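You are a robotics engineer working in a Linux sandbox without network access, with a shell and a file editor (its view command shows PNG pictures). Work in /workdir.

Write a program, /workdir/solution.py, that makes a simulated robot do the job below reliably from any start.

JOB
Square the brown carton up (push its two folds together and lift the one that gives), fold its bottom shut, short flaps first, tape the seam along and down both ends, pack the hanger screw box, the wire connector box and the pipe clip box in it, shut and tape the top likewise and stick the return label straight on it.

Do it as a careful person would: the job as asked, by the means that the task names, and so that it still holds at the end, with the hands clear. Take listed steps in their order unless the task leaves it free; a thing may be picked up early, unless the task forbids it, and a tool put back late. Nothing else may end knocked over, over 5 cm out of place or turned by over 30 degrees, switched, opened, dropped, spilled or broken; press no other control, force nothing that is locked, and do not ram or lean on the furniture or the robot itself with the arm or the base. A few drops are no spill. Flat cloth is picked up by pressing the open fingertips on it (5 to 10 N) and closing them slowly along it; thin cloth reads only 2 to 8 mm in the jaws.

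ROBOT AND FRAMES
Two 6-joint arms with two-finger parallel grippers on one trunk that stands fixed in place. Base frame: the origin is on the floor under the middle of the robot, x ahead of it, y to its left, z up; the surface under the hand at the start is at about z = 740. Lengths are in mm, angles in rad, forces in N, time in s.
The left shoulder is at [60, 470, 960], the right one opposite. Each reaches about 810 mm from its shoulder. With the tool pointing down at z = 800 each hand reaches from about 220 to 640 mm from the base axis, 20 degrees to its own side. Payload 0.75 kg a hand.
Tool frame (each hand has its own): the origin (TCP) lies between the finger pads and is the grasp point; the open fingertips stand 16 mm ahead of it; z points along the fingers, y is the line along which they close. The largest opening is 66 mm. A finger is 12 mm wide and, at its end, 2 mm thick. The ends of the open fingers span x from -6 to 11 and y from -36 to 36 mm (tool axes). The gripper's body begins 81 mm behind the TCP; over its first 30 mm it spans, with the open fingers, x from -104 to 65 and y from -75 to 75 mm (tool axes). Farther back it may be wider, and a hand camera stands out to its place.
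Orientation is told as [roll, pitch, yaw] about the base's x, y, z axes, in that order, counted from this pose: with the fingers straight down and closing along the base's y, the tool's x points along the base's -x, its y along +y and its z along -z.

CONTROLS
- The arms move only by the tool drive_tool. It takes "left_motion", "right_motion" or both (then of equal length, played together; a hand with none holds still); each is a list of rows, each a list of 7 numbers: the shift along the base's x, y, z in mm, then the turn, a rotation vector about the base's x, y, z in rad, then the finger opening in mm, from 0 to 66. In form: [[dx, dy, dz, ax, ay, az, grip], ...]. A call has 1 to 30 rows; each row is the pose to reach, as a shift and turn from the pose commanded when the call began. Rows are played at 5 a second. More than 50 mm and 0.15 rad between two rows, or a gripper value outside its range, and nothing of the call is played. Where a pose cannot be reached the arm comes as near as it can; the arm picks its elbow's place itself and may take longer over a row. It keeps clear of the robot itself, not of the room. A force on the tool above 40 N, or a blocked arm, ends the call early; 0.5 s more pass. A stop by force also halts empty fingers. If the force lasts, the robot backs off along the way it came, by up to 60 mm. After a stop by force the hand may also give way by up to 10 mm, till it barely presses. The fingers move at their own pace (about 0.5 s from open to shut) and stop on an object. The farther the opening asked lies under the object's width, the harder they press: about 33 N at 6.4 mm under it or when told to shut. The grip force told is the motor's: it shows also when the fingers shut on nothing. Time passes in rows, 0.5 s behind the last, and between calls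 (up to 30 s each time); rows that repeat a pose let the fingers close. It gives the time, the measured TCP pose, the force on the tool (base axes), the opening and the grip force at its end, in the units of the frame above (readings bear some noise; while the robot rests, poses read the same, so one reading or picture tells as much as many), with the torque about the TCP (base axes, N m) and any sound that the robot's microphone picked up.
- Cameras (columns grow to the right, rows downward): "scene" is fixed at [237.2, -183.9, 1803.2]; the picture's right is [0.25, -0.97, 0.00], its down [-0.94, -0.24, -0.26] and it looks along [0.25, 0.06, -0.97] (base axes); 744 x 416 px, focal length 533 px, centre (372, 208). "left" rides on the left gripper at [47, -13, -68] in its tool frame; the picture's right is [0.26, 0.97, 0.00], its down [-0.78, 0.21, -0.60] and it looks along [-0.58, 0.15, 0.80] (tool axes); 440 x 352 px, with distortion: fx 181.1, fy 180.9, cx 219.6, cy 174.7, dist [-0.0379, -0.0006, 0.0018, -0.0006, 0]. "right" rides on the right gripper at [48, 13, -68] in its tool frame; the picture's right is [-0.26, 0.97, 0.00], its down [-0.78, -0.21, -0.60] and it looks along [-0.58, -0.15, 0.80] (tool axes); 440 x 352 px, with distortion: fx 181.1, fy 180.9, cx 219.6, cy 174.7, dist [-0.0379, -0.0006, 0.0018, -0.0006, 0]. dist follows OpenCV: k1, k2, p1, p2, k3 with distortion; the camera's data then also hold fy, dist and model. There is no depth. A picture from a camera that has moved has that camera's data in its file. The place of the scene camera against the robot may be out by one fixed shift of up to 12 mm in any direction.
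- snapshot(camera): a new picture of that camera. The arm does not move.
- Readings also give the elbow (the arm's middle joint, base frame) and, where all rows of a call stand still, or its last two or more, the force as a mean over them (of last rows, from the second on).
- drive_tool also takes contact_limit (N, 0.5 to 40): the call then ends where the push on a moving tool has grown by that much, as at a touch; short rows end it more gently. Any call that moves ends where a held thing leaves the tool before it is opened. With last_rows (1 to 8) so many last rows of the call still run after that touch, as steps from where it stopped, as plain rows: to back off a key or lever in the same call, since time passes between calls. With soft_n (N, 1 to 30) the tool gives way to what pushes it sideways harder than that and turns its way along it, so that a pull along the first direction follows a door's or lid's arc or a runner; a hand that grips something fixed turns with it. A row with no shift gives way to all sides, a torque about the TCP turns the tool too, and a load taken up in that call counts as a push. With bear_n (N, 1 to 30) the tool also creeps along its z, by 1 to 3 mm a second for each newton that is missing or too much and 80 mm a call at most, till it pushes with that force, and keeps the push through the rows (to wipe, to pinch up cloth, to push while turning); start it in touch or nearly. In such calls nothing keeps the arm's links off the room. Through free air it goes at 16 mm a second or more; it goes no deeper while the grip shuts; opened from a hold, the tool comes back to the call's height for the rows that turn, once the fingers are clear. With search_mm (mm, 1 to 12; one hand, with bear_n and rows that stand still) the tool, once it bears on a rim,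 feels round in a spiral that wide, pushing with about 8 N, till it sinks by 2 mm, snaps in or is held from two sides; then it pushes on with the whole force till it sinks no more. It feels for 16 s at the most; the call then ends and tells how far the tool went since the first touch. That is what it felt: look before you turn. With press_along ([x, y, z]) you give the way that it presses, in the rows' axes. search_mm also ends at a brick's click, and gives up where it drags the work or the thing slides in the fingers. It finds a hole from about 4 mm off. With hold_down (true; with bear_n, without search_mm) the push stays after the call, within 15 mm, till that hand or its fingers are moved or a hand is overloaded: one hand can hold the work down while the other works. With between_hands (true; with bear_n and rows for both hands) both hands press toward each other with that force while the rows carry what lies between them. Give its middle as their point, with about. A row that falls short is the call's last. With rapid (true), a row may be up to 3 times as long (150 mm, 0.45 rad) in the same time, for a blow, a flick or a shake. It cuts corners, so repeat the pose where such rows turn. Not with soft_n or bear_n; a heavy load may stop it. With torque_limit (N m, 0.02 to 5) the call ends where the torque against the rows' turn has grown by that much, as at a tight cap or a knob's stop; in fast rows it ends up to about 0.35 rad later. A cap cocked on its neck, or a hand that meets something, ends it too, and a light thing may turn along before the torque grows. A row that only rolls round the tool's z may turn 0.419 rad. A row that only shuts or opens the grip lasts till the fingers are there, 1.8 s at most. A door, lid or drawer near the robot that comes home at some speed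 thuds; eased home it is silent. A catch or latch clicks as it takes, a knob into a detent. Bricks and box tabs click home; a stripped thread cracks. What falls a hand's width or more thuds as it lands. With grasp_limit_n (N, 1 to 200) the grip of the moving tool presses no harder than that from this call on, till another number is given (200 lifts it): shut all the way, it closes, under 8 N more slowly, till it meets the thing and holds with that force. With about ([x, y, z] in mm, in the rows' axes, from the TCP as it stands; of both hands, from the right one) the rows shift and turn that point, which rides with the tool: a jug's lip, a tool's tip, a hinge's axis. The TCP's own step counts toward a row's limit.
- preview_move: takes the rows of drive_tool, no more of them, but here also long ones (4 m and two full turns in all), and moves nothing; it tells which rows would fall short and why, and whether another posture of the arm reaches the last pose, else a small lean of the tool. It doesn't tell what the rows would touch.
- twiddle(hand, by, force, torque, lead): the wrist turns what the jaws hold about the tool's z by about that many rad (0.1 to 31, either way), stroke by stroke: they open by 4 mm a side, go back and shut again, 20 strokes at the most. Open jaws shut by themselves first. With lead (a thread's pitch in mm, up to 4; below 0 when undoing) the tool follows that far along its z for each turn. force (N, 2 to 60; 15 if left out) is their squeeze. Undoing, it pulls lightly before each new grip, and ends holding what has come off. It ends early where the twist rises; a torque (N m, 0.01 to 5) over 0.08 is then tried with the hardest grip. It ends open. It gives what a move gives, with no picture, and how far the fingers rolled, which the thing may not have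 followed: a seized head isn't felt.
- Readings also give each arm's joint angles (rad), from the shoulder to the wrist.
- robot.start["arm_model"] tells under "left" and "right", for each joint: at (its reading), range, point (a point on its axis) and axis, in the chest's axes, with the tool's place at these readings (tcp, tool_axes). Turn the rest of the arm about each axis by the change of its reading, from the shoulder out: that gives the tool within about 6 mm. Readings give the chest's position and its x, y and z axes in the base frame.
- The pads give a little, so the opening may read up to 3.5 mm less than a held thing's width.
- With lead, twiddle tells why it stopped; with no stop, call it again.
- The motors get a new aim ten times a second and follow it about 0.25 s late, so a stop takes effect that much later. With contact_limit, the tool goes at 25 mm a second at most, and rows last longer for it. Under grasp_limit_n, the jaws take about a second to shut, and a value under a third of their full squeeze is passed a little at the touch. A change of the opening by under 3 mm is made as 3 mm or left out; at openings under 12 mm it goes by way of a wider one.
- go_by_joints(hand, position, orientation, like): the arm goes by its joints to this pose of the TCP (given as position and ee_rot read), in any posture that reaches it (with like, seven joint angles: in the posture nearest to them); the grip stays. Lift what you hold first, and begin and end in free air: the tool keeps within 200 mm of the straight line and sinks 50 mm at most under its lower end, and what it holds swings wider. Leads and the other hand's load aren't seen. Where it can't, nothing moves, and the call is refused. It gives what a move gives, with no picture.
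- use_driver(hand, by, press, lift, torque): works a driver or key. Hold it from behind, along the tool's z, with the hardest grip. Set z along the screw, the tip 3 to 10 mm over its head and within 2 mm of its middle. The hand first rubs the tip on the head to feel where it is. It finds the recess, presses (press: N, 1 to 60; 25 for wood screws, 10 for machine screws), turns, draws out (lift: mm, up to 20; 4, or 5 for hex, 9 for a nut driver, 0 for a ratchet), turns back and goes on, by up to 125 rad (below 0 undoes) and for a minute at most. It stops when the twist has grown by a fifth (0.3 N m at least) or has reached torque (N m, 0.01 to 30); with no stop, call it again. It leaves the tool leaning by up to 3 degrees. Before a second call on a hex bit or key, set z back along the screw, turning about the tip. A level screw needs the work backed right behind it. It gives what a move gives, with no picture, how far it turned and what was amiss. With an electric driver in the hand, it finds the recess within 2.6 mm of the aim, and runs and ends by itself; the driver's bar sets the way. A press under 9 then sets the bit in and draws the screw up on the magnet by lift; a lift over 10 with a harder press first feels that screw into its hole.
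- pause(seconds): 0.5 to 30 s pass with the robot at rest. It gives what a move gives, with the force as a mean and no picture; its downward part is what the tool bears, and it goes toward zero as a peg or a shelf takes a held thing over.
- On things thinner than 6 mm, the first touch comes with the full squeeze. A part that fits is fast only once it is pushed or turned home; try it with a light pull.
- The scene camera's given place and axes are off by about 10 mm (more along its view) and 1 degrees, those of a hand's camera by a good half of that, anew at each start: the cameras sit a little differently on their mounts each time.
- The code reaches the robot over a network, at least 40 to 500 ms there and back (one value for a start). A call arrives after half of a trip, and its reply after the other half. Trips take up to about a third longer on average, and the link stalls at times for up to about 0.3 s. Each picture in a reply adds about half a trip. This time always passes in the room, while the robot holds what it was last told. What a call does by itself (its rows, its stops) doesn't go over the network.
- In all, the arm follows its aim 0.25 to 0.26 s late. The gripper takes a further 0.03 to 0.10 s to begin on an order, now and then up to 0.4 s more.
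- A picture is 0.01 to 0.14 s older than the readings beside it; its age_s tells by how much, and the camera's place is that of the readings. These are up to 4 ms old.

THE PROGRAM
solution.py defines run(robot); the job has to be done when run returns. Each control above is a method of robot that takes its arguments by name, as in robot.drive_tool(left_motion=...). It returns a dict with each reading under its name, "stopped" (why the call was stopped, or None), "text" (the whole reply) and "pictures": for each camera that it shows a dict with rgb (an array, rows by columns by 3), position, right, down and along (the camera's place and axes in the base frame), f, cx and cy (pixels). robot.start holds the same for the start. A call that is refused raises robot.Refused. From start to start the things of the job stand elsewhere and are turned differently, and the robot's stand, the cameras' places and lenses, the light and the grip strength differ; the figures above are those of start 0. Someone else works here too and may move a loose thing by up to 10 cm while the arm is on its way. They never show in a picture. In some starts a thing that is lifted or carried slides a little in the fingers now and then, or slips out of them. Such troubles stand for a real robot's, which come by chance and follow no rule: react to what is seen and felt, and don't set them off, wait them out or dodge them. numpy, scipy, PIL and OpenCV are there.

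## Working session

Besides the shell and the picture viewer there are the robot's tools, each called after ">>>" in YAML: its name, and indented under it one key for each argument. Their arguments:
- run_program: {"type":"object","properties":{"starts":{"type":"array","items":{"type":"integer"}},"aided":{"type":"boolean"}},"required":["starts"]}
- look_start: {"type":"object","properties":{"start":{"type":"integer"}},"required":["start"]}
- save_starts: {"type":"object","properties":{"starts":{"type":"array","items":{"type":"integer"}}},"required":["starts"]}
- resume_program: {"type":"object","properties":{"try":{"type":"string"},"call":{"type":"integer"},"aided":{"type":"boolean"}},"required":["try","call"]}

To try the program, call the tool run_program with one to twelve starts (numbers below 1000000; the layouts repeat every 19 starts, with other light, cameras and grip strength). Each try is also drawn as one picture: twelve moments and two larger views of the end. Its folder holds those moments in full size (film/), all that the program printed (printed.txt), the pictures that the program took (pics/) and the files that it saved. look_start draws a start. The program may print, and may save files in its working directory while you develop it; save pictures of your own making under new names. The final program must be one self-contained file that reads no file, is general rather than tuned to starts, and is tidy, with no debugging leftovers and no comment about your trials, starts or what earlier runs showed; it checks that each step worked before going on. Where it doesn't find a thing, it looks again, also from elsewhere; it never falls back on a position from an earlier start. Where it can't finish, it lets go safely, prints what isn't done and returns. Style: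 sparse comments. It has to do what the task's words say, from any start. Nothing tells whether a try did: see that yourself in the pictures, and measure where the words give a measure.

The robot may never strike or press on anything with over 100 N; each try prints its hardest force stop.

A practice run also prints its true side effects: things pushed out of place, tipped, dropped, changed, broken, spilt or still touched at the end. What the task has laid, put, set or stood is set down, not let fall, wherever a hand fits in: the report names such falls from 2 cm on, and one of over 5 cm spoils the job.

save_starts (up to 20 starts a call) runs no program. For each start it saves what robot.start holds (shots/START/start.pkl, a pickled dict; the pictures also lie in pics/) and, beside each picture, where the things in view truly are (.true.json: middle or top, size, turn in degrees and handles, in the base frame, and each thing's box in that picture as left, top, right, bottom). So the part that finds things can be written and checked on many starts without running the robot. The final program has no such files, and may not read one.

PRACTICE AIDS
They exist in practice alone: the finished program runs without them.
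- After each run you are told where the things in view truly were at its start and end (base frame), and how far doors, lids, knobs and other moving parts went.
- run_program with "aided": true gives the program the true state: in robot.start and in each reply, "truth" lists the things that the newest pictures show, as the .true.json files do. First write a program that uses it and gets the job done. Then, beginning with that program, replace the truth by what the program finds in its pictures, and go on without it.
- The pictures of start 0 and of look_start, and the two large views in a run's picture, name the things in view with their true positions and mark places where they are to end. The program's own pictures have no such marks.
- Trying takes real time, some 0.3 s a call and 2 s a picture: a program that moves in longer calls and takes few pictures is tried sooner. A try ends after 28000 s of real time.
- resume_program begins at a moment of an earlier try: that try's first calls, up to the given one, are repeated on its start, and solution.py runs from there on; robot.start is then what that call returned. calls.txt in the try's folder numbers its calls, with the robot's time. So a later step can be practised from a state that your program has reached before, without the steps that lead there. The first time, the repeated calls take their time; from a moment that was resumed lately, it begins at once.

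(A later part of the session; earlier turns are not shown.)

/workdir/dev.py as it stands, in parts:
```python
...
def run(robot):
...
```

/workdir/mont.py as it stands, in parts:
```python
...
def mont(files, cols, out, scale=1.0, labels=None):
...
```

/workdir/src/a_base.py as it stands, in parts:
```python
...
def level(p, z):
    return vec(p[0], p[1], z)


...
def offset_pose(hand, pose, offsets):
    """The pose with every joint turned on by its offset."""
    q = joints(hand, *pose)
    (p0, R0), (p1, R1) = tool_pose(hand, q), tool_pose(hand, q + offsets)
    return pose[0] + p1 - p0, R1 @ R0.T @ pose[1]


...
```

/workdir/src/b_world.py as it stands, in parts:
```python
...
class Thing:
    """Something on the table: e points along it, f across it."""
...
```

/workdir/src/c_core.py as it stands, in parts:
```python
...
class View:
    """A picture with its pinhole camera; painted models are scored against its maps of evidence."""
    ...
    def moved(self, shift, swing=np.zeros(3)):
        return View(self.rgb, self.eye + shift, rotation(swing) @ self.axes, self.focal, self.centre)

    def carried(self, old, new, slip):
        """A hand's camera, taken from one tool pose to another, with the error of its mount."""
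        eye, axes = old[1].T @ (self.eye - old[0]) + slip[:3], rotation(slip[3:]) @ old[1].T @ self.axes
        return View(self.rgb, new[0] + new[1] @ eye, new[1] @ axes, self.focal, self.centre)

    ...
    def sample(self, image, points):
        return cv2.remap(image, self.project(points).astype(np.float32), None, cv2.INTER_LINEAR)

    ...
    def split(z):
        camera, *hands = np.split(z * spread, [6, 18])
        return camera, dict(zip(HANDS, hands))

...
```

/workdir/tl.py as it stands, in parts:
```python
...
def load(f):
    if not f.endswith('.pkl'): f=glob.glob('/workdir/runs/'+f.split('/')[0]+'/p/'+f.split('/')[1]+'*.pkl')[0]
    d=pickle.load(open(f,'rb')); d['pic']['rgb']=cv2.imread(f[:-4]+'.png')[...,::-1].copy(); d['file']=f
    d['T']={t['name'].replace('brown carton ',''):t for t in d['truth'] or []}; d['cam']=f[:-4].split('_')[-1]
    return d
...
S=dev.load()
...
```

```bash
cd /workdir && cat dev.py aided.py cfg.py tl.py tfit.py lgs.sh; ls runs | tail -30; ls runs/102_start0 runs/102_start0/p | head -60
```

```text
"""Harness: logging, truth, saving and resuming. Not part of the final program."""
import sys, os, glob, pickle, json, time, traceback, types
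import numpy as np
np.set_printoptions(precision=1, suppress=True, linewidth=220)
def source(): return '\n\n'.join(open(f).read() for f in sorted(glob.glob('/workdir/src/[a-z]_*.py')))
def load():
    m=types.ModuleType('sol'); sys.modules['sol']=m
    for f in sorted(glob.glob('/workdir/src/[a-z]_*.py')): exec(compile(open(f).read(),f,'exec'),m.__dict__)
    return m
def key(r): return '%.1f_%.0f_%.0f'%(r['clock'],r['left_position'][0],r['right_position'][0])
def run(robot):
    S=load(); cfg={}
    exec(compile(open('/workdir/cfg.py').read(),'cfg','exec'),S.__dict__)
    logf=open('log.txt','a'); t0=time.time()
    def log(*a): print(*[np.round(x,1) if isinstance(x,(float,np.ndarray)) else x for x in a],file=logf,flush=True)
    S.log=log; S.print=log
    I=lambda v:'('+','.join('%.0f'%x for x in v)+')'
    S.I=I
    class Dev(S.Aided if hasattr(S,'Aided') else S.Job):
        n=0; npic=0; verbose=True
        def call(s,control,**a):
            before={h:s.pose(h) for h in S.HANDS}
            t1=time.time(); c1=s.read['clock']; r=super().call(control,**a); s.n+=1; print(control,len(a.get('left_motion',a.get('right_motion',[]))),'bear_n' in a,round(s.read['clock']-c1,2),round(time.time()-t1,2),file=open('times.txt','a'))
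            if 'truth' in r and control=='snapshot':
                s.seen=[t['name'].replace('brown carton ','') for t in r['truth']]
                s.truth={**s.truth,**dict(zip(s.seen,r['truth']))}
            if control=='snapshot':
                s.npic+=1; c=a['camera']; who=[f.name for f in traceback.extract_stack() if f.filename.startswith('/workdir/src') or f.filename=='cfg']
                pic={k:v for k,v in r['pictures'][c].items() if k!='rgb'}
                import cv2; os.makedirs('p',exist_ok=True); cv2.imwrite(f'p/{s.n:04d}_{c}.png',r['pictures'][c]['rgb'][...,::-1])
                pickle.dump(dict(pic=pic,truth=r.get('truth'),who=who,pose={h:s.pose(h) for h in S.HANDS},jaws=dict(s.jaws),step=s.stepname),open(f'p/{s.n:04d}_{c}.pkl','wb'))
            if control=='drive_tool':
                ex={k:v for k,v in r.items() if k not in ('clock','stopped','text','pictures','truth','chest position','chest axes') and not k.startswith(('left_','right_')) and 'joints allow' not in k and 'stop' not in k}
                txt=''
                for h in S.HANDS:
                    if h+'_motion' in a:
                        want=s.cmd[h][0]+np.array(a[h+'_motion'][-1][:3])
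                        txt+=f" {h[0].upper()}{I(s.pose(h)[0])} lag{I(want-s.pose(h)[0])} F{I(s.force(h))} g{s.opening(h):.0f}"
                opt=''.join(f' {k[:4]}{v}' for k,v in a.items() if k in('bear_n','contact_limit'))
                bad=(' !!'+r['stopped'][:70] if r['stopped'] else '')+(' '+str(ex)[:150] if ex else '')
                print(f'#{s.n}{txt}{opt}{bad}',file=logf,flush=True)
            return r
    if robot.start['clock']>0:
        want=[float(x) for x in key(robot.start).split('_')]
        fs=sorted([f for f in glob.glob('/workdir/runs/*/st_*.pkl') if np.allclose([float(x) for x in f[:-4].split('_')[-3:]],want,atol=np.array([1.5,12,12]))],key=os.path.getmtime)
        if not fs: raise SystemExit('no state '+key(robot.start))
        job=Dev.__new__(Dev); job.__dict__.update(pickle.load(open(fs[-1],'rb'))); job.robot=robot; job.read=robot.start; job.__dict__.setdefault('unsure',set(S.HANDS))
    else:
        job=Dev(robot); job.truth={t['name'].replace('brown carton ',''):t for t in robot.start.get('truth',[])}; job.seen=list(job.truth); job.stepname=''
    def mark(name):
        job.stepname=name
        pickle.dump({k:v for k,v in job.__dict__.items() if k not in('robot','mark')},open(f'st_{job.n}_{key(job.read)}.pkl','wb'))
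        log(f'== {name} @call {job.n} pics {job.npic} clock {job.read["clock"]:.0f} real {time.time()-t0:.0f}')
    job.mark=mark
    try: S.main(job)
    except Exception: log(traceback.format_exc()[-900:])
    mark('end')
EDGES={(630,-71):(298,336),(615,89):(280,438),(582,50):(234,452),(615,-61):(282,328),(587,-34):(270,242),(620,80):(300,464),(526,-130):(188,302),(558,-148):(220,248),(531,-9):(330,370),(559,75):(290,404),(576,27):(280,330),(652,81):(342,428),(570,-20):(294,340),(605,19):(302,388),(509,-2):(276,388),(641,-62):(274,338),(520,-20):(214,326)}
class Aided(Job):
    def tbox(s,n): t=s.truth[n]; return Thing(level(t['centre'],TABLE),t['yaw'],BOXES[n])
    def survey(s):
        s.home(); s.snap('scene'); s.snap('left')
        s.travel({'right':(vec(340,-640,1040),aim(0,12))}); s.snap('right'); s.jaws.update(left=0,right=0)
        for l,r in (((400,70,860),(400,-190,860)),((450,-40,900),(390,-330,820))):
            s.travel({'left':tip_at(vec(*l),aim(-90,65)),'right':tip_at(vec(*r),aim(90,65))}); s.wait(.5); s.snap('scene')
        s.snap('left'); s.snap('right'); s.jaws.update(left=66,right=66); s.home()
        T=s.truth
        l=T['return label']; a=l['yaw']+90
        s.label=Thing(l['centre'],a); s.feeder=Thing(level(l['centre'],TABLE)+14*heading(a),a,(145,118,75))
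        g=T['red tape gun']; s.gun=Thing(level(g['centre'],TABLE),g['yaw'],GUN)
        s.edges=EDGES[min(EDGES,key=lambda k:norm(vec(*k)-l['centre'][:2]))]
        s.boxes={n:s.tbox(n) for n in BOXES}; s.tlying()
    def see_gun(s): return s.gun
    def gst(s,tag,hand):
        if not getattr(s,'watch',1): return
        s.snap('scene'); k=s.carton; t=s.truth['red tape gun']; txt=''
        if 'red tape gun' in s.seen:
            c=vec(*t['centre']); h=vec(*t['handles'][0]); a=unit(c-h); p,R=s.pose(hand); w=unit(np.cross(a,-SIDE[hand]*R[:,1])); u=turn(w,-10.3)@a; v=np.cross(w,u)
            txt=f"true {I(k.local(h+230*u-31*v)*(SIDE[hand],1,1))} slope {np.degrees(np.arctan2(-u[2],-SIDE[hand]*u@k.e)):.0f} grasp {I(np.stack([u,v,w])@(p-h))}"
        kk=s.tstand(s.height)[0]
        log('  ',str(tag).replace('np.float64',''),'est',I(s.roller(hand)),txt,'g',s.opening(hand),'carton',I(k.local(kk.c)) if 'inside' in s.seen else '?',round(kk.az-k.az))
    def gpose(s,hand):
        if not getattr(s,'watch',1): return
        s.snap(hand); t=s.truth['red tape gun']; p,R=s.pose(hand); c=vec(*t['centre']); h=vec(*t['handles'][0])
        a=unit(c-h); w=unit(np.cross(a,-SIDE[hand]*R[:,1])); u=turn(w,-10.3)@a; v=np.cross(w,u)
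        log('   gun',hand,'red tape gun' in s.seen,'lean %.0f'%np.degrees(np.arctan2(u@R[:,0],u@R[:,2])),'tips in gun',I(np.stack([u,v,w])@(s.tip(hand)-h)),'u',np.round(u,2).tolist(),'g',s.opening(hand),'c',I(c),t['yaw'])
    def see_roller(s,guess):
        s.snap('scene'); t=s.truth['red tape gun']; hand=min(HANDS,key=lambda h:abs(s.opening(h)-22))
        c=vec(*t['centre']); h=vec(*t['handles'][0]); a=unit(c-h); p,R=s.pose(hand); w=unit(np.cross(a,-SIDE[hand]*R[:,1])); u=turn(w,-10.3)@a; v=np.cross(w,u)
        return h+230*u-31*v
    def see_label(s,h): s.snap(h); l=s.truth['return label']; s.label=Thing(l['centre'],l['yaw']+90); return s.label
    def lab(s,tag):
        s.snap('scene'); t=s.truth['return label']; k=s.carton
        log('  ',tag,'return label' in s.seen,I(k.local(vec(*t['centre']))),'yaw',round(wrap(t['yaw']+90-k.az,180)),{a:v for a,v in t.items() if a not in('box','name','centre','yaw','size')},[I(k.local(s.tip(h))) for h in HANDS],s.sounds); s.sounds.clear()
    def see_box(s,h,n): s.snap(h); return s.tbox(n)
    def tlying(s,near=True):
        T=s.truth; t=T['inside']; s.carton=Thing(level(t['top'],TABLE+4)+45*heading(t['yaw']+90),t['yaw']+180)
        w=[T[k]['now'] if k!='back wall' else 180-T[k]['now'] for k in ('left wall','right wall','back wall') if k in s.seen]
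        if not w and not near:
            s.snap('left'); s.snap('right'); w=[s.truth[k]['now'] if k!='back wall' else 180-s.truth[k]['now'] for k in ('left wall','right wall','back wall') if k in s.seen] or [80]
        log('  lying',I(s.carton.c),s.carton.az,w); return s.carton,(w or [0])[0]
    def see_lying(s,near=False): s.snap('scene'); return s.tlying(near)
    def tstand(s,height):
        T=s.truth; t=T['inside']; k=Thing(level(t['top'],height),wrap(t['yaw']-90,180)+90)
        if 'inside' not in s.seen:
            up='bottom' if height>850 else 'top'
            for n,d in (('front',87),('back',87)):
                m=f'{n} {up} flap'
                if m in s.seen and 'axis' in T[m]:
                    az=wrap(azimuth(T[m]['axis'])-90,180)+90; pv=vec(*T[m]['pivot']); f=heading(az-90); k=Thing(level(pv-np.sign((pv-k.c)@f)*d*f,height),az); break
        up='bottom' if height>850 else 'top'; ang={}
        for n in ('left','right','front','back'):
            m=f'{n} {up} flap'
            if m in s.seen:
                d=k.local(vec(*T[m]['pivot'])); ang[('left' if d[0]>0 else 'right') if n in('left','right') else ('back' if d[1]>0 else 'front')]=T[m]['now']
        return k,ang
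    def see_standing(s,height):
        s.snap('scene'); s.height=height; k,ang=s.tstand(height)
        for h in HANDS:
            if len(ang)<4 and s.pose(h)[0][2]<1075: s.snap(h); ang={**s.tstand(height)[1],**ang}
        log('  standing',I(k.c),k.az,ang,s.truth['inside']['top'][2],s.shear())
        s.carton=k; s.angs={**getattr(s,'angs',{}),height:{**dict.fromkeys(('left','right','front','back'),0),**getattr(s,'angs',{}).get(height,{}),**ang}}; return k,s.angs[height]
    def fold_short(s,a): super().fold_short(a); s.angs[s.height].update(left=96,right=96)
    def swing_flap(s,f,*a): super().swing_flap(f,*a); s.angs[s.height][f]=90
    def report(s,tag,cam='scene'):
        s.snap(cam); k,ang=s.tstand(s.height); log('  ',tag,I(k.c) if 'inside' in s.seen else '?',k.az,ang,s.truth['inside']['top'][2],s.shear()); return k
    def shear(s): T=s.truth; return [T[k]['now'] if k!='back wall' else 180-T[k]['now'] for k in ('left wall','right wall','back wall') if k in s.seen][:1]
def steps(job,*names):
    for n in names:
        n=n if isinstance(n,tuple) else (n,)
        job.mark(n[0]); getattr(job,n[0])(*n[1:])
CAMT={'left':(vec(47,-13,-68),np.array([[.26,.97,0],[-.78,.21,-.6],[-.58,.15,.8]]).T),'right':(vec(48,13,-68),np.array([[-.26,.97,0],[-.78,-.21,-.6],[-.58,-.15,.8]]).T)}
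def campose(h,eye,at,up=Z):
    o,C=CAMT[h]; u,_,vt=np.linalg.svd(C); C=u@vt
    z=unit(at-eye); y=unit(up-z*(up@z)); R=np.stack([np.cross(y,z),y,z],1)@C.T
    return eye-R@o,R
def job_ok(s): a=s.tstand(s.height)[1]; return max(a.get('front',90),a.get('back',0))>80

def whole(job,first=0):
    steps(job,*['survey','clear_table','square','stand_up',('shut',ON_FLAPS),'tape','turn_over','spread_flap','pack',('shut',ON_BOTTOM),'tape','stick_label'][first:])
exec(open('/workdir/aided.py').read())
def main(s):
    s.watch=0; s.home(); s.snap('scene'); s.snap('left'); s.snap('right')
    s.travel({'right':(vec(340,-640,1040),aim(0,12))}); s.snap('right'); s.snap('scene')
    T=s.truth; l=T['return label']; a=l['yaw']+90
    s.feeder=Thing(level(l['centre'],TABLE)+14*heading(a),a,(145,118,75)); s.gun=Thing((500,-650,740),0,GUN)
    s.jaws.update(left=0,right=0)
    P=[((400,110,900),(400,-200,900),90,0,0),((400,90,870),(400,-190,870),90,45,0),((400,90,900),(400,-190,900),90,45,180),((400,90,880),(400,-190,880),90,80,90),
       ((400,90,880),(400,-190,880),90,80,-90),((420,60,950),(420,-150,950),90,27,180),((330,0,1000),(330,-200,1000),90,60,180),((450,250,860),(450,-400,860),20,10,0),
       ((480,150,880),(480,-300,880),45,55,150),((520,60,880),(520,-150,880),55,70,120),((330,200,880),(330,-330,880),70,45,-150),((400,90,900),(400,-190,900),90,45,180)]
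    for l,r,az,tilt,roll in P:
        g={'left':tip_at(vec(*l),aim(-az,tilt,roll)),'right':tip_at(vec(*r),aim(az,tilt,-roll))}
        try:
            s.travel({h:(p+50*Z,R) for h,(p,R) in g.items()}); s.travel(g)
        except Failed: log('stop')
        s.wait(.5); s.stepname='cal'
        for c in ('scene','left','right'): s.snap(c)
    s.jaws.update(left=66,right=66); s.home(); s.stepname='box'
    s.boxes={n:s.tbox(n) for n in BOXES if n in s.truth}
    for n in s.boxes:
        for h in HANDS:
            g=s.box_grasp(h,n)
            if g:
                p,R=g; s.travel({h:[within_reach(h,p+150*Z,R),(p+85*Z,R)]}); s.stepname='box '+n; s.snap(h)
                s.go({h:(p+45*Z,R)}); s.settle({h:(p+42*Z,R)},tries=1); s.snap(h); s.shift(h,120*Z); s.home(h)
    g=s.truth['red tape gun']; gun=Thing(level(g['centre'],TABLE),g['yaw'],GUN); s.stepname='gun'
    p,R=gun.at(-100,17,42),aim(gun.az,0); s.travel({'right':(p+150*Z,R)}); s.snap('right'); s.go({'right':(p+70*Z,R)}); s.snap('right'); s.home()
"""Test data loader."""
import cv2,numpy as np,pickle,glob,os,json
from mont import mont
np.set_printoptions(precision=1,suppress=True,linewidth=200)
def load(f):
    if not f.endswith('.pkl'): f=glob.glob('/workdir/runs/'+f.split('/')[0]+'/p/'+f.split('/')[1]+'*.pkl')[0]
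    d=pickle.load(open(f,'rb')); d['pic']['rgb']=cv2.imread(f[:-4]+'.png')[...,::-1].copy(); d['file']=f
    d['T']={t['name'].replace('brown carton ',''):t for t in d['truth'] or []}; d['cam']=f[:-4].split('_')[-1]
    return d
def proj(pic,p):
    d=(np.asarray(p,float)-pic['position'])@np.array([pic['right'],pic['down'],pic['along']]).T
    return d[...,:2]/d[...,2:]*pic['f']+(pic['cx'],pic['cy'])
def crop(im,c,r,s):
    cx,cy=int(c[0]),int(c[1]); i=cv2.copyMakeBorder(im,400,400,400,400,0)
    return cv2.resize(i[cy+400-r:cy+400+r,cx+400-r:cx+400+r],None,fx=s,fy=s,interpolation=cv2.INTER_CUBIC)

if os.path.exists('/workdir/v/a.png'): os.remove('/workdir/v/a.png')
import dev,time
S=dev.load()
def true_standing(d,guess):
    T=d['T']; cs=[]
    for n,t in T.items():
        if n.endswith('flap') and 'axis' in t and abs(t['axis'][2])<.2:
            pv=np.array(t['pivot'],float); a=S.azimuth(t['axis']); long=n.split()[0] in('front','back')
            if long:
                az=S.wrap(a-90,180)+90; f=S.heading(az-90); cs.append((pv-np.sign((pv-guess.c)@f)*87*f,az))
    if not cs: return None,{}
    k=S.Thing(np.mean([c for c,_ in cs],0),np.mean([a for _,a in cs])); ang={}
    up='bottom' if guess.c[2]>850 else 'top'
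    for n in ('left','right','front','back'):
        m=f'{n} {up} flap'
        if m in T:
            q=k.local(np.array(T[m]['pivot'])); ang[('left' if q[0]>0 else 'right') if n in('left','right') else ('back' if q[1]>0 else 'front')]=T[m]['now']
    return k,ang
def overlay(v,faces,s=1):
    im=v.rgb[...,::-1].copy(); c=v.paint(faces); im[c>=S.EDGES]=(0,0,255); return im
def grey(a,lo=-1,hi=1): return cv2.applyColorMap(np.clip((a-lo)/(hi-lo)*255,0,255).astype(np.uint8),cv2.COLORMAP_TURBO)
from tl import *
import sys
WRONG=int(os.environ.get('WRONG',0))
def calib(run):
    r=int(run.split('start')[1]); return pickle.load(open(f'/workdir/v/c_{r}.pkl','rb')) if os.path.exists(f'/workdir/v/c_{r}.pkl') else (np.zeros(6),None)
def scene(d,cam): return S.View.of(d['pic']).moved(cam[:3],cam[3:])
def remember(empty,v,faces):
    hidden=cv2.dilate(v.paint(faces),S.disc(6))>0
    take=~hidden&(S.blur(v.rgb.mean(2),1)>1.06*S.blur(empty.rgb.mean(2),1))
    empty.rgb[take]=v.rgb[take]
def run_one(run,show):
    cam,_=calib(run); out=[];lab=[]; empty=None; xl=None; xs=None; last=dict.fromkeys(('left','right','front','back'),0)
    for f in sorted(glob.glob(f'runs/{run}/p/*scene.pkl')):
        d=load(f); who=d['who'][-2]; v=scene(d,cam); t0=time.time()
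        if empty is None:
            empty=scene(d,cam); empty.rgb=empty.rgb*0
            sc,xl=S.find_flat(v,empty); faces=S.lying_faces(v,*xl); kind='flat'
        elif who in('square','expect_lying','stand_up'):
            w=[d['T'][n]['now'] for n in ('left wall','right wall') if n in d['T']]; xl[3]=92 if not w or w[0]>40 else 2
            sc,xl=S.fit_lying(v,empty,xl,who!='expect_lying'); faces=S.lying_faces(v,*xl); kind='lying'
        elif who in('carry','line_up','shut','tape','tape3','turn_over','pack_box','stick_label'):
            if xs is None: xs=S.vec(400,-60,90,0,0,0,0,0); height=875.
            if who=='carry' and d['step']=='turn_over' and height>850: height=793.; xs=S.vec(400,-20,90,0,0,0,0,0)
            k,ang=true_standing(d,S.Thing((xs[0],xs[1],height),xs[2]))
            if who in('carry',) and k is not None: xs[:2]=k.c[:2]+(15,-15)
            for i,n in enumerate(('left','right','front','back')):
                if n in ang: last[n]=ang[n]
                elif who in('tape','tape3','turn_over','stick_label'): last[n]=90
                elif who=='carry' and d['step'] in('turn_over','stand_up'): last[n]=0
                xs[4+i]=(0 if last[n]<35 else 54 if last[n]<70 else 92) if not WRONG else (92 if last[n]<35 else 0 if last[n]>70 else 92)
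            sc,xs=S.fit_standing(v,empty,height,xs); faces=S.standing_faces(v,height,*xs); kind='stand'
        else: continue
        dt=time.time()-t0; T=d['T']
        if kind!='stand':
            t=T.get('inside'); w=[T[n]['now'] if n!='back wall' else 180-T[n]['now'] for n in ('left wall','right wall','back wall') if n in T][:1]
            e=(xl[:2]-(S.vec(*t['top'])+45*S.heading(t['yaw']+90))[:2]).round() if t else '?'; txt=f"{e} az {S.wrap(xl[2]-t['yaw']-180) if t else 0:.0f} ang {xl[3]:.0f} {w}"; c=S.vec(xl[0],xl[1]-40,800)
            bad=t and (S.norm(e)>14 or (w and abs(w[0]-xl[3])>8))
        else:
            k,ang=true_standing(d,S.Thing((xs[0],xs[1],height),xs[2])); c=S.vec(xs[0],xs[1],height)
            A=dict(zip(('left','right','front','back'),xs[4:]))
            txt=(f"{(xs[:2]-k.c[:2]).round()} az {xs[2]-k.az:.0f}" if k else '?')+f" sh {xs[3]:.0f} "+' '.join(f"{A[n]:.0f}/{ang.get(n,np.nan):.0f}" for n in A)
            bad=k and (S.norm(xs[:2]-k.c[:2])>12 or abs(xs[2]-k.az)>3 or any(abs(A[n]-ang[n])>14 for n in ang))
        if bad or show>1: print(run[-9:],f[-14:-10],who[:7],'%.0f'%sc,txt,'%.1fs'%dt,'BAD'*bool(bad))
        remember(empty,v,faces)
        if bad or show>2:
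            z=v.facing(c,480,1.7); out.append(overlay(z,S.lying_faces(z,*xl) if kind!='stand' else S.standing_faces(z,height,*xs))); lab.append(run[-7:]+' '+f[-14:-10])
    return out,lab
if __name__=='__main__':
    from multiprocessing import Pool
    with Pool(2) as p: R=p.starmap(run_one,[(r,int(sys.argv[1])) for r in sys.argv[2:]])
    O=[o for a,b in R for o in a][:24]; L=[o for a,b in R for o in b][:24]
    if O: mont(O,6,'v/a.png',1,L)
#!/bin/bash
# lgs.sh n [from]: logs of the last n run folders
for r in $(ls -d /workdir/runs/* | sort -V | tail -${1:-1}); do echo $r; sed -n "/${2:-.}/,\$p" $r/log.txt | grep -v '^#' | grep -v '^ *\(File "\(cfg\|<str\|/workdir/dev\)\|[~^]\{3,\}\|try: S\)' | cut -c1-190; grep '^#.*\(!!\|{\)' $r/log.txt | grep -v "'heard'\|'pressing'" | cut -c1-180 | head -12; done
085_start5
086_start5
087_start0
088_start5
089_start5
090_start5
091_start5
092_start5
093_start5
094_start5
095_start1
096_start1
097_start1
097_start3
098_start1
098_start3
099_start3
100_start1
100_start10
100_start3
101_start0
101_start1
101_start13
101_start2
102_start0
102_start13
102_start16
102_start2
102_start5
102_start8
runs/102_start0:
calls.txt
film
film.png
log.txt
p
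pics
printed.txt
solution.py
st_127_215.7_290_292.pkl
times.txt

runs/102_start0/p:
0002_scene.pkl
0002_scene.png
0003_left.pkl
0003_left.png
0004_right.pkl
0004_right.png
0006_right.pkl
0006_right.png
0007_scene.pkl
0007_scene.png
0011_scene.pkl
0011_scene.png
0012_left.pkl
0012_left.png
0013_right.pkl
0013_right.png
0017_scene.pkl
0017_scene.png
0018_left.pkl
0018_left.png
0019_right.pkl
0019_right.png
0023_scene.pkl
0023_scene.png
0024_left.pkl
0024_left.png
0025_right.pkl
0025_right.png
0029_scene.pkl
0029_scene.png
0030_left.pkl
0030_left.png
0031_right.pkl
0031_right.png
0035_scene.pkl
0035_scene.png
0036_left.pkl
0036_left.png
0037_right.pkl
0037_right.png
0041_scene.pkl
0041_scene.png
0042_left.pkl
0042_left.png
0043_right.pkl
0043_right.png
0047_scene.pkl
```

```bash
cd /workdir && cat mont.py && cat > /tmp/m.py <<'E'
import sys; sys.path.insert(0,'/workdir')
from tl import *
ims=[];L=[]
for r in (0,2,5,8,13,16):
    d=load(f'102_start{r}/0002'); ims.append(d['pic']['rgb'][...,::-1]); L.append(str(r))
mont(ims,2,'v/a.png',1,L)
E
python3 /tmp/m.py; python3 -c "
import json
for t in json.load(open('shots/0/pics/000_scene.true.json')) if __import__('os').path.exists('shots/0/pics/000_scene.true.json') else []: print(t)
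" | cut -c1-260; ls shots/0 shots/0/pics
```

```text
import sys, cv2, numpy as np
def mont(files, cols, out, scale=1.0, labels=None):
    ims=[cv2.imread(f) if isinstance(f,str) else f for f in files]
    ims=[cv2.resize(i,None,fx=scale,fy=scale,interpolation=cv2.INTER_CUBIC if scale>1 else cv2.INTER_AREA) for i in ims]
    h=max(i.shape[0] for i in ims); w=max(i.shape[1] for i in ims)
    rows=(len(ims)+cols-1)//cols
    M=np.zeros((rows*h,cols*w,3),np.uint8)
    for k,i in enumerate(ims):
        r,c=divmod(k,cols); M[r*h:r*h+i.shape[0],c*w:c*w+i.shape[1]]=i
        lab=labels[k] if labels else (files[k][-28:] if isinstance(files[k],str) else str(k))
        cv2.putText(M,lab,(c*w+3,r*h+14),cv2.FONT_HERSHEY_SIMPLEX,0.45,(0,255,255),1)
    cv2.imwrite(out,M)
if __name__=='__main__':
    mont(sys.argv[4:],int(sys.argv[2]),sys.argv[1],float(sys.argv[3]))
time_s
things
shots/0:
pics
start.pkl

shots/0/pics:
000_left.json
000_left.png
000_left.true.json
000_right.json
000_right.png
000_right.true.json
000_scene.json
000_scene.png
000_scene.true.json
```

View /workdir/v/a.png

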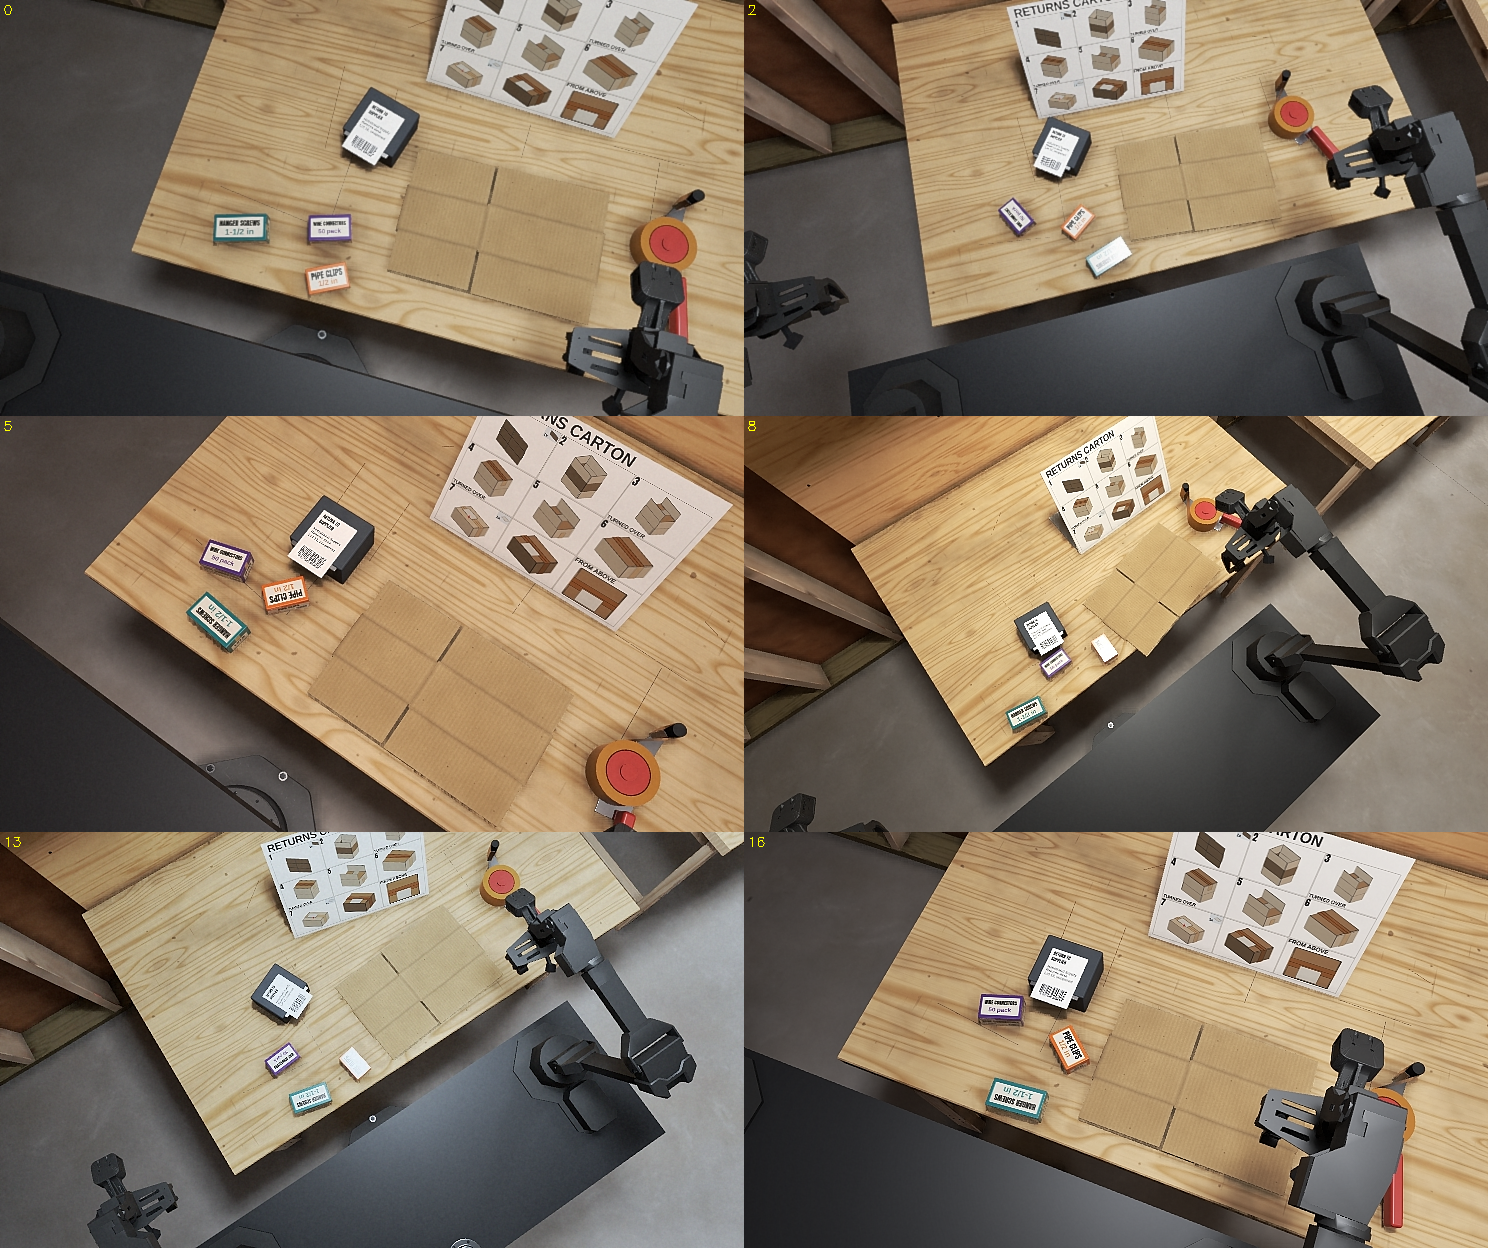

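```bash
cd /workdir && cat > /tmp/m.py <<'E'
import sys; sys.path.insert(0,'/workdir')
from tl import *
ims=[];L=[]
for r in (2,8,13):
    fs=[load(f) for f in sorted(glob.glob(f'runs/102_start{r}/p/*.pkl'))]
    b=[d for d in fs if d['step'].startswith('box ')]; g=[d for d in fs if d['step']=='gun']
    for d in [b[0],b[-1],fs[3],g[0]]:
        ims.append(S.View.of(d['pic']).rgb[::-1,::-1,::-1].copy()); L.append(f"{r} {d['step']} {d['file'][-14:-4]}")
mont(ims,4,'v/a.png',.85,L)
d=load('102_start2/0002')
for n,t in d['T'].items(): print(n,{k:v for k,v in t.items() if k not in('name','box')} if 'flap' not in n and 'wall' not in n else '')
E
python3 /tmp/m.py
```

```text
hanger screw box {'centre': [294.0, -19.0, 760.0], 'size': [105.0, 55.0, 40.0], 'yaw': 108.0, 'tilt': 0, 'foot_top_z': [740.0, 780.0]}
inside {'top': [402.0, -208.0, 828.0], 'size': [228.0, 158.0], 'yaw': -95.0}
wire connector box {'centre': [452.0, 189.0, 760.0], 'size': [85.0, 52.0, 40.0], 'yaw': 29.0, 'tilt': 0, 'foot_top_z': [740.0, 780.0]}
pipe clip box {'centre': [400.0, 37.0, 758.0], 'size': [80.0, 50.0, 36.0], 'yaw': -53.0, 'tilt': 0, 'foot_top_z': [740.0, 776.0]}
return label {'centre': [582.0, 50.0, 815.0], 'size': [76.0, 114.0, 0.0], 'yaw': -126.0, 'tilt': 0, 'foot_top_z': [814.0, 816.0]}
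back bottom flap 
back wall 
back top flap 
red tape gun {'centre': [515.0, -616.0, 769.0], 'size': [307.0, 125.0, 58.0], 'yaw': 20.0, 'tilt': 0, 'foot_top_z': [740.0, 798.0], 'handles': [[433.0, -665.0, 769.0]]}
front bottom flap 
```

View /workdir/v/a.png

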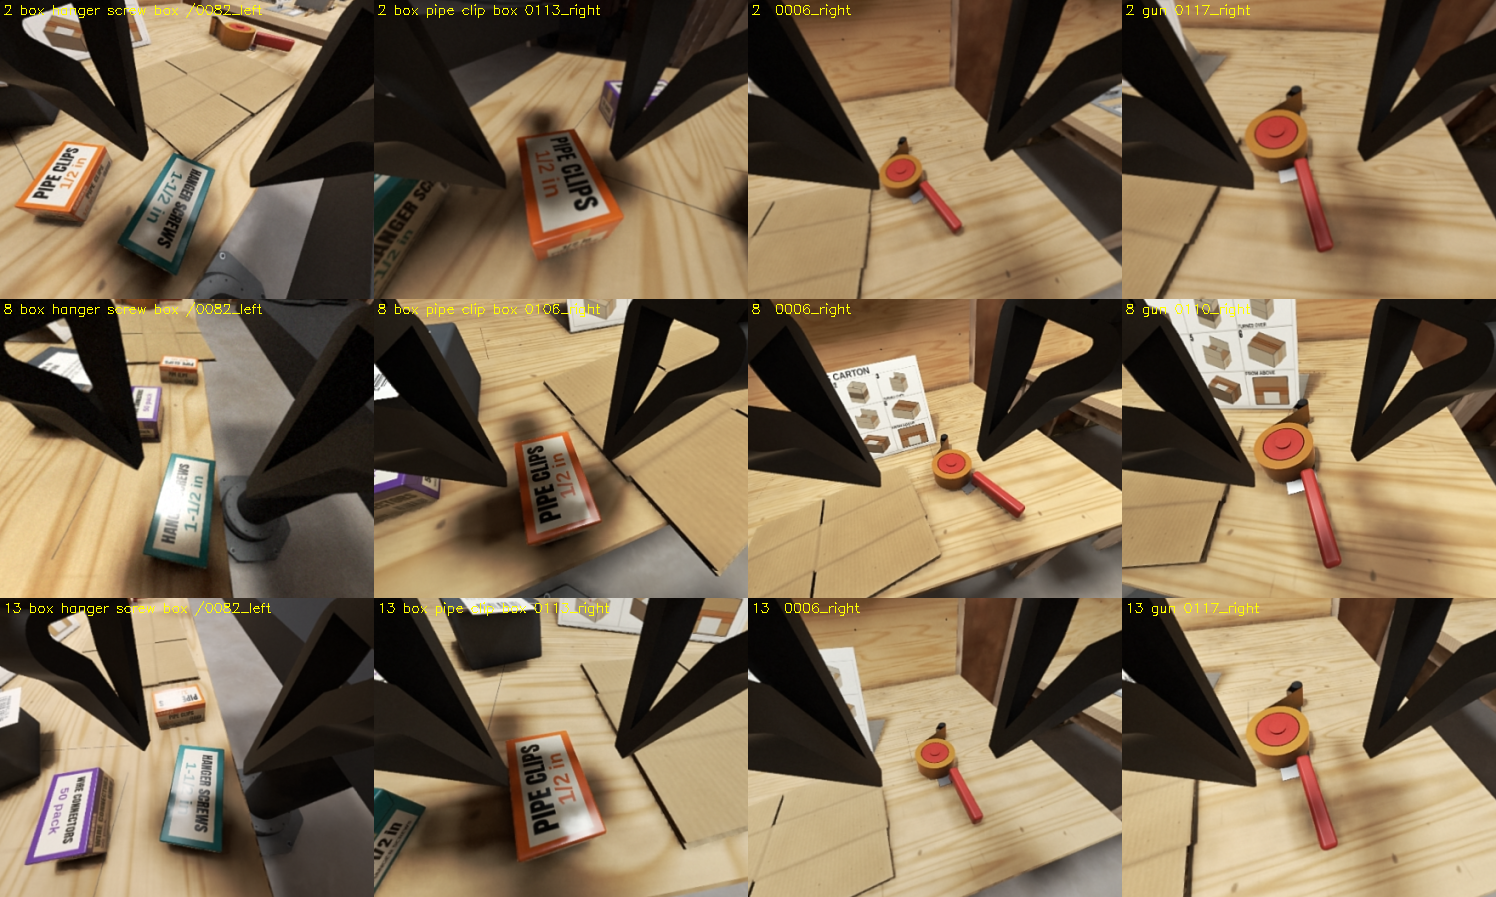

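```bash
cd /workdir && cat >> tl.py <<'E'
def calib(run):
    r=int(run.split('start')[1].split('/')[0]); return pickle.load(open(f'/workdir/v/c_{r}.pkl','rb')) if os.path.exists(f'/workdir/v/c_{r}.pkl') else (np.zeros(6),{h:np.zeros(12) for h in S.HANDS})
def cview(d):
    """calibrated view of a saved picture"""
    if 'view' in d: return S.View(d['pic']['rgb'] if 'dist' not in d['pic'] else S.View.of(d['pic']).rgb,*d['view'])
    cam,err=calib(d['file']); v=S.View.of(d['pic']); h=d['cam']
    if h=='scene': return v.moved(cam[:3],cam[3:])
    return v.carried(d['pose'][h],S.offset_pose(h,d['pose'][h],err[h][:6]),err[h][6:])
def top(v,k,z,w,h,g=.5):
    e,f=np.meshgrid(np.arange(-w/2,w/2,g),np.arange(-h/2,h/2,g))
    return v.sample(v.rgb,S.level(k.c,z)+e[...,None]*k.e+f[...,None]*k.f)
E
cat > /tmp/m.py <<'E'
import sys; sys.path.insert(0,'/workdir')
from tl import *
ims=[];L=[]
def grid(im,g,step=20):
    im=im[...,::-1].copy(); h,w=im.shape[:2]
    for x in np.arange(-200,201,step):
        for y in np.arange(-200,201,step): cv2.circle(im,(int(w/2+x/g),int(h/2+y/g)),1,(255,0,0) if x or y else (0,255,0),-1)
    return im
for r in (2,8,13):
    fs=[load(f) for f in sorted(glob.glob(f'runs/102_start{r}/p/*.pkl'))]
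    g=[d for d in fs if d['step']=='gun'][0]; t=g['T']['red tape gun']
    k=S.Thing(t['centre'],t['yaw']); ims.append(grid(top(cview(g),k,797,340,170,.7),.7)); L.append('gun 797')
    t=fs[0]['T']['return label']; k=S.Thing(t['centre'],t['yaw']+90); ims.append(grid(top(cview(fs[0]),k,815,240,170,.7),.7)); L.append('label')
    b=[d for d in fs if d['step'].startswith('box ')][{2:0,8:-2,13:2}[r]]; t=b['T'][b['step'][4:]]; k=S.Thing(t['centre'],t['yaw']); ims.append(grid(top(cview(b),k,t['foot_top_z'][1],140,80,.35),.35,10)); L.append(b['step'])
mont(ims,3,'v/a.png',1,L)
def tones(v):
    t=v.tones(); warm=t[1]+t[2]; wood=(warm>.6*np.percentile(warm,75))&(t[0]>np.percentile(t[0],85)-.35)
    m=np.median(t[:,wood],axis=1); return (t-m[:,None,None]).transpose(1,2,0).copy(),m
np.set_printoptions(precision=2)
for r in (0,2,5,8,13,16):
    fs=[load(f) for f in sorted(glob.glob(f'runs/102_start{r}/p/*.pkl'))]
    for d in fs[0],[d for d in fs if d['step']=='gun'][0],[d for d in fs if d['step'].startswith('box ')][0]:
        v=cview(d); t,m=tones(v); txt=f"{r} {d['cam']} wood {m}"
        for n,e,f,z in (('hanger screw box',0,25,780),('wire connector box',0,23.5,780),('pipe clip box',0,22.5,776),('red tape gun',-93,17,784),('red tape gun',30,38,797),('red tape gun',30,-6,797),('return label',-30,0,815),('return label',-50,0,812)):
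            if n in d['T'] and (d['cam']=='scene' or (n=='red tape gun')==(d['step']=='gun')) and (d['cam']=='scene' or 'label' not in n):
                q=d['T'][n]; k=S.Thing(S.level(q['centre'],z),q['yaw']); txt+=f" {n[:3]}{v.sample(t,k.at(e,f)[None,None])[0,0]}"
        print(txt.replace('0.','.'))
E
python3 /tmp/m.py
```

```text
0 scene wood [5.03 .15 .29] han[-.63 -.09 -.1 ] wir[-.51  .08 -.28] pip[-.32  .2   .07] ret[ .44 -.15 -.29] ret[-.6  -.22 -.37]
0 right wood [5.04 .15 .28] red[-.38  .52 -.27] red[-.35  .25  .5 ] red[-.49  .85 -.19]
0 left wood [5.16 .14 .27] han[-.35  .07  .01] wir[ .1  -.02 -.11] pip[-2.83 -.07 -.19]
2 scene wood [5.09 .14 .27] han[ .13 -.16 -.21] wir[ .25 -.1  -.29] pip[ .26  .01 -.17] red[-.17  .49 -.26] red[-.28  .21  .4 ] red[-.45  .81 -.22] ret[ .01 -.16 -.29] ret[-.24 -.04 -.1 ]
2 right wood [5.07 .16 .3 ] red[-.28  .54 -.25] red[-.34  .24  .51] red[-.51  .88 -.18]
2 left wood [5.17 .14 .26] han[-.5  -.26 -.15] wir[. . .] pip[ .22  .   -.12]
5 scene wood [5.03 .21 .33] han[-.06 -.15 -.11] wir[ .11 -.09 -.44] pip[-.06  .06  .01] red[. . .] red[-.3   .22  .4 ] red[-.4   .75 -.25] ret[ .46 -.17 -.3 ] ret[-.65 -.2  -.37]
5 right wood [5.   .11 .26] red[-.37  .61 -.27] red[-.31  .23  .47] red[-.49  .87 -.2 ]
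5 left wood [5.18 .14 .26] han[-.24 -.16 -.15] wir[-.52  .26 -1.03] pip[-.35  .06  .  ]
8 scene wood [5.16 .16 .35] han[-.07 -.4  -.32] wir[ .13 -.09 -.45] pip[ .09 -.04 -.13] ret[ .33 -.16 -.34] ret[-.56 -.2  -.37]
8 right wood [5.15 .15 .33] red[-.14  .43 -.28] red[-.25  .19  .34] red[-.42  .75 -.23]
8 left wood [5.22 .14 .31] han[-.09 -.2  -.23] wir[ .16 -.08 -.37] pip[-.1   .06  .02]
13 scene wood [5.17 .06 .19] han[-.09 -.23 -.12] wir[-.17  .09 -.26] pip[ .23 -.05 -.15] ret[ .29 -.1  -.22] ret[-.49 -.18 -.32]
13 right wood [5.24 .11 .25] red[-.55  .7  -.2 ] red[-.3   .18  .55] red[-.47  .82 -.15]
13 left wood [5.25 .11 .2 ] han[-.15 -.03 -.04] wir[-.12  .08 -.24] pip[ .21 -.03 -.14]
16 scene wood [5.08 .16 .3 ] han[-.31 -.65 -.32] wir[-.77  .21 -.79] pip[-.29  .39  .26] red[-.3   .66 -.26] red[.08 .   .01] red[-.23 -.18 -.32] ret[ .34 -.16 -.29] ret[-.64 -.22 -.37]
16 right wood [4.98 .17 .29] red[-.5   .59 -.27] red[-.15  .12  .19] red[-.5   .81 -.21]
16 left wood [5.06 .16 .28] han[ .21 -.21 -.27] wir[. . .] pip[-2.14 -.02 -.16]
```

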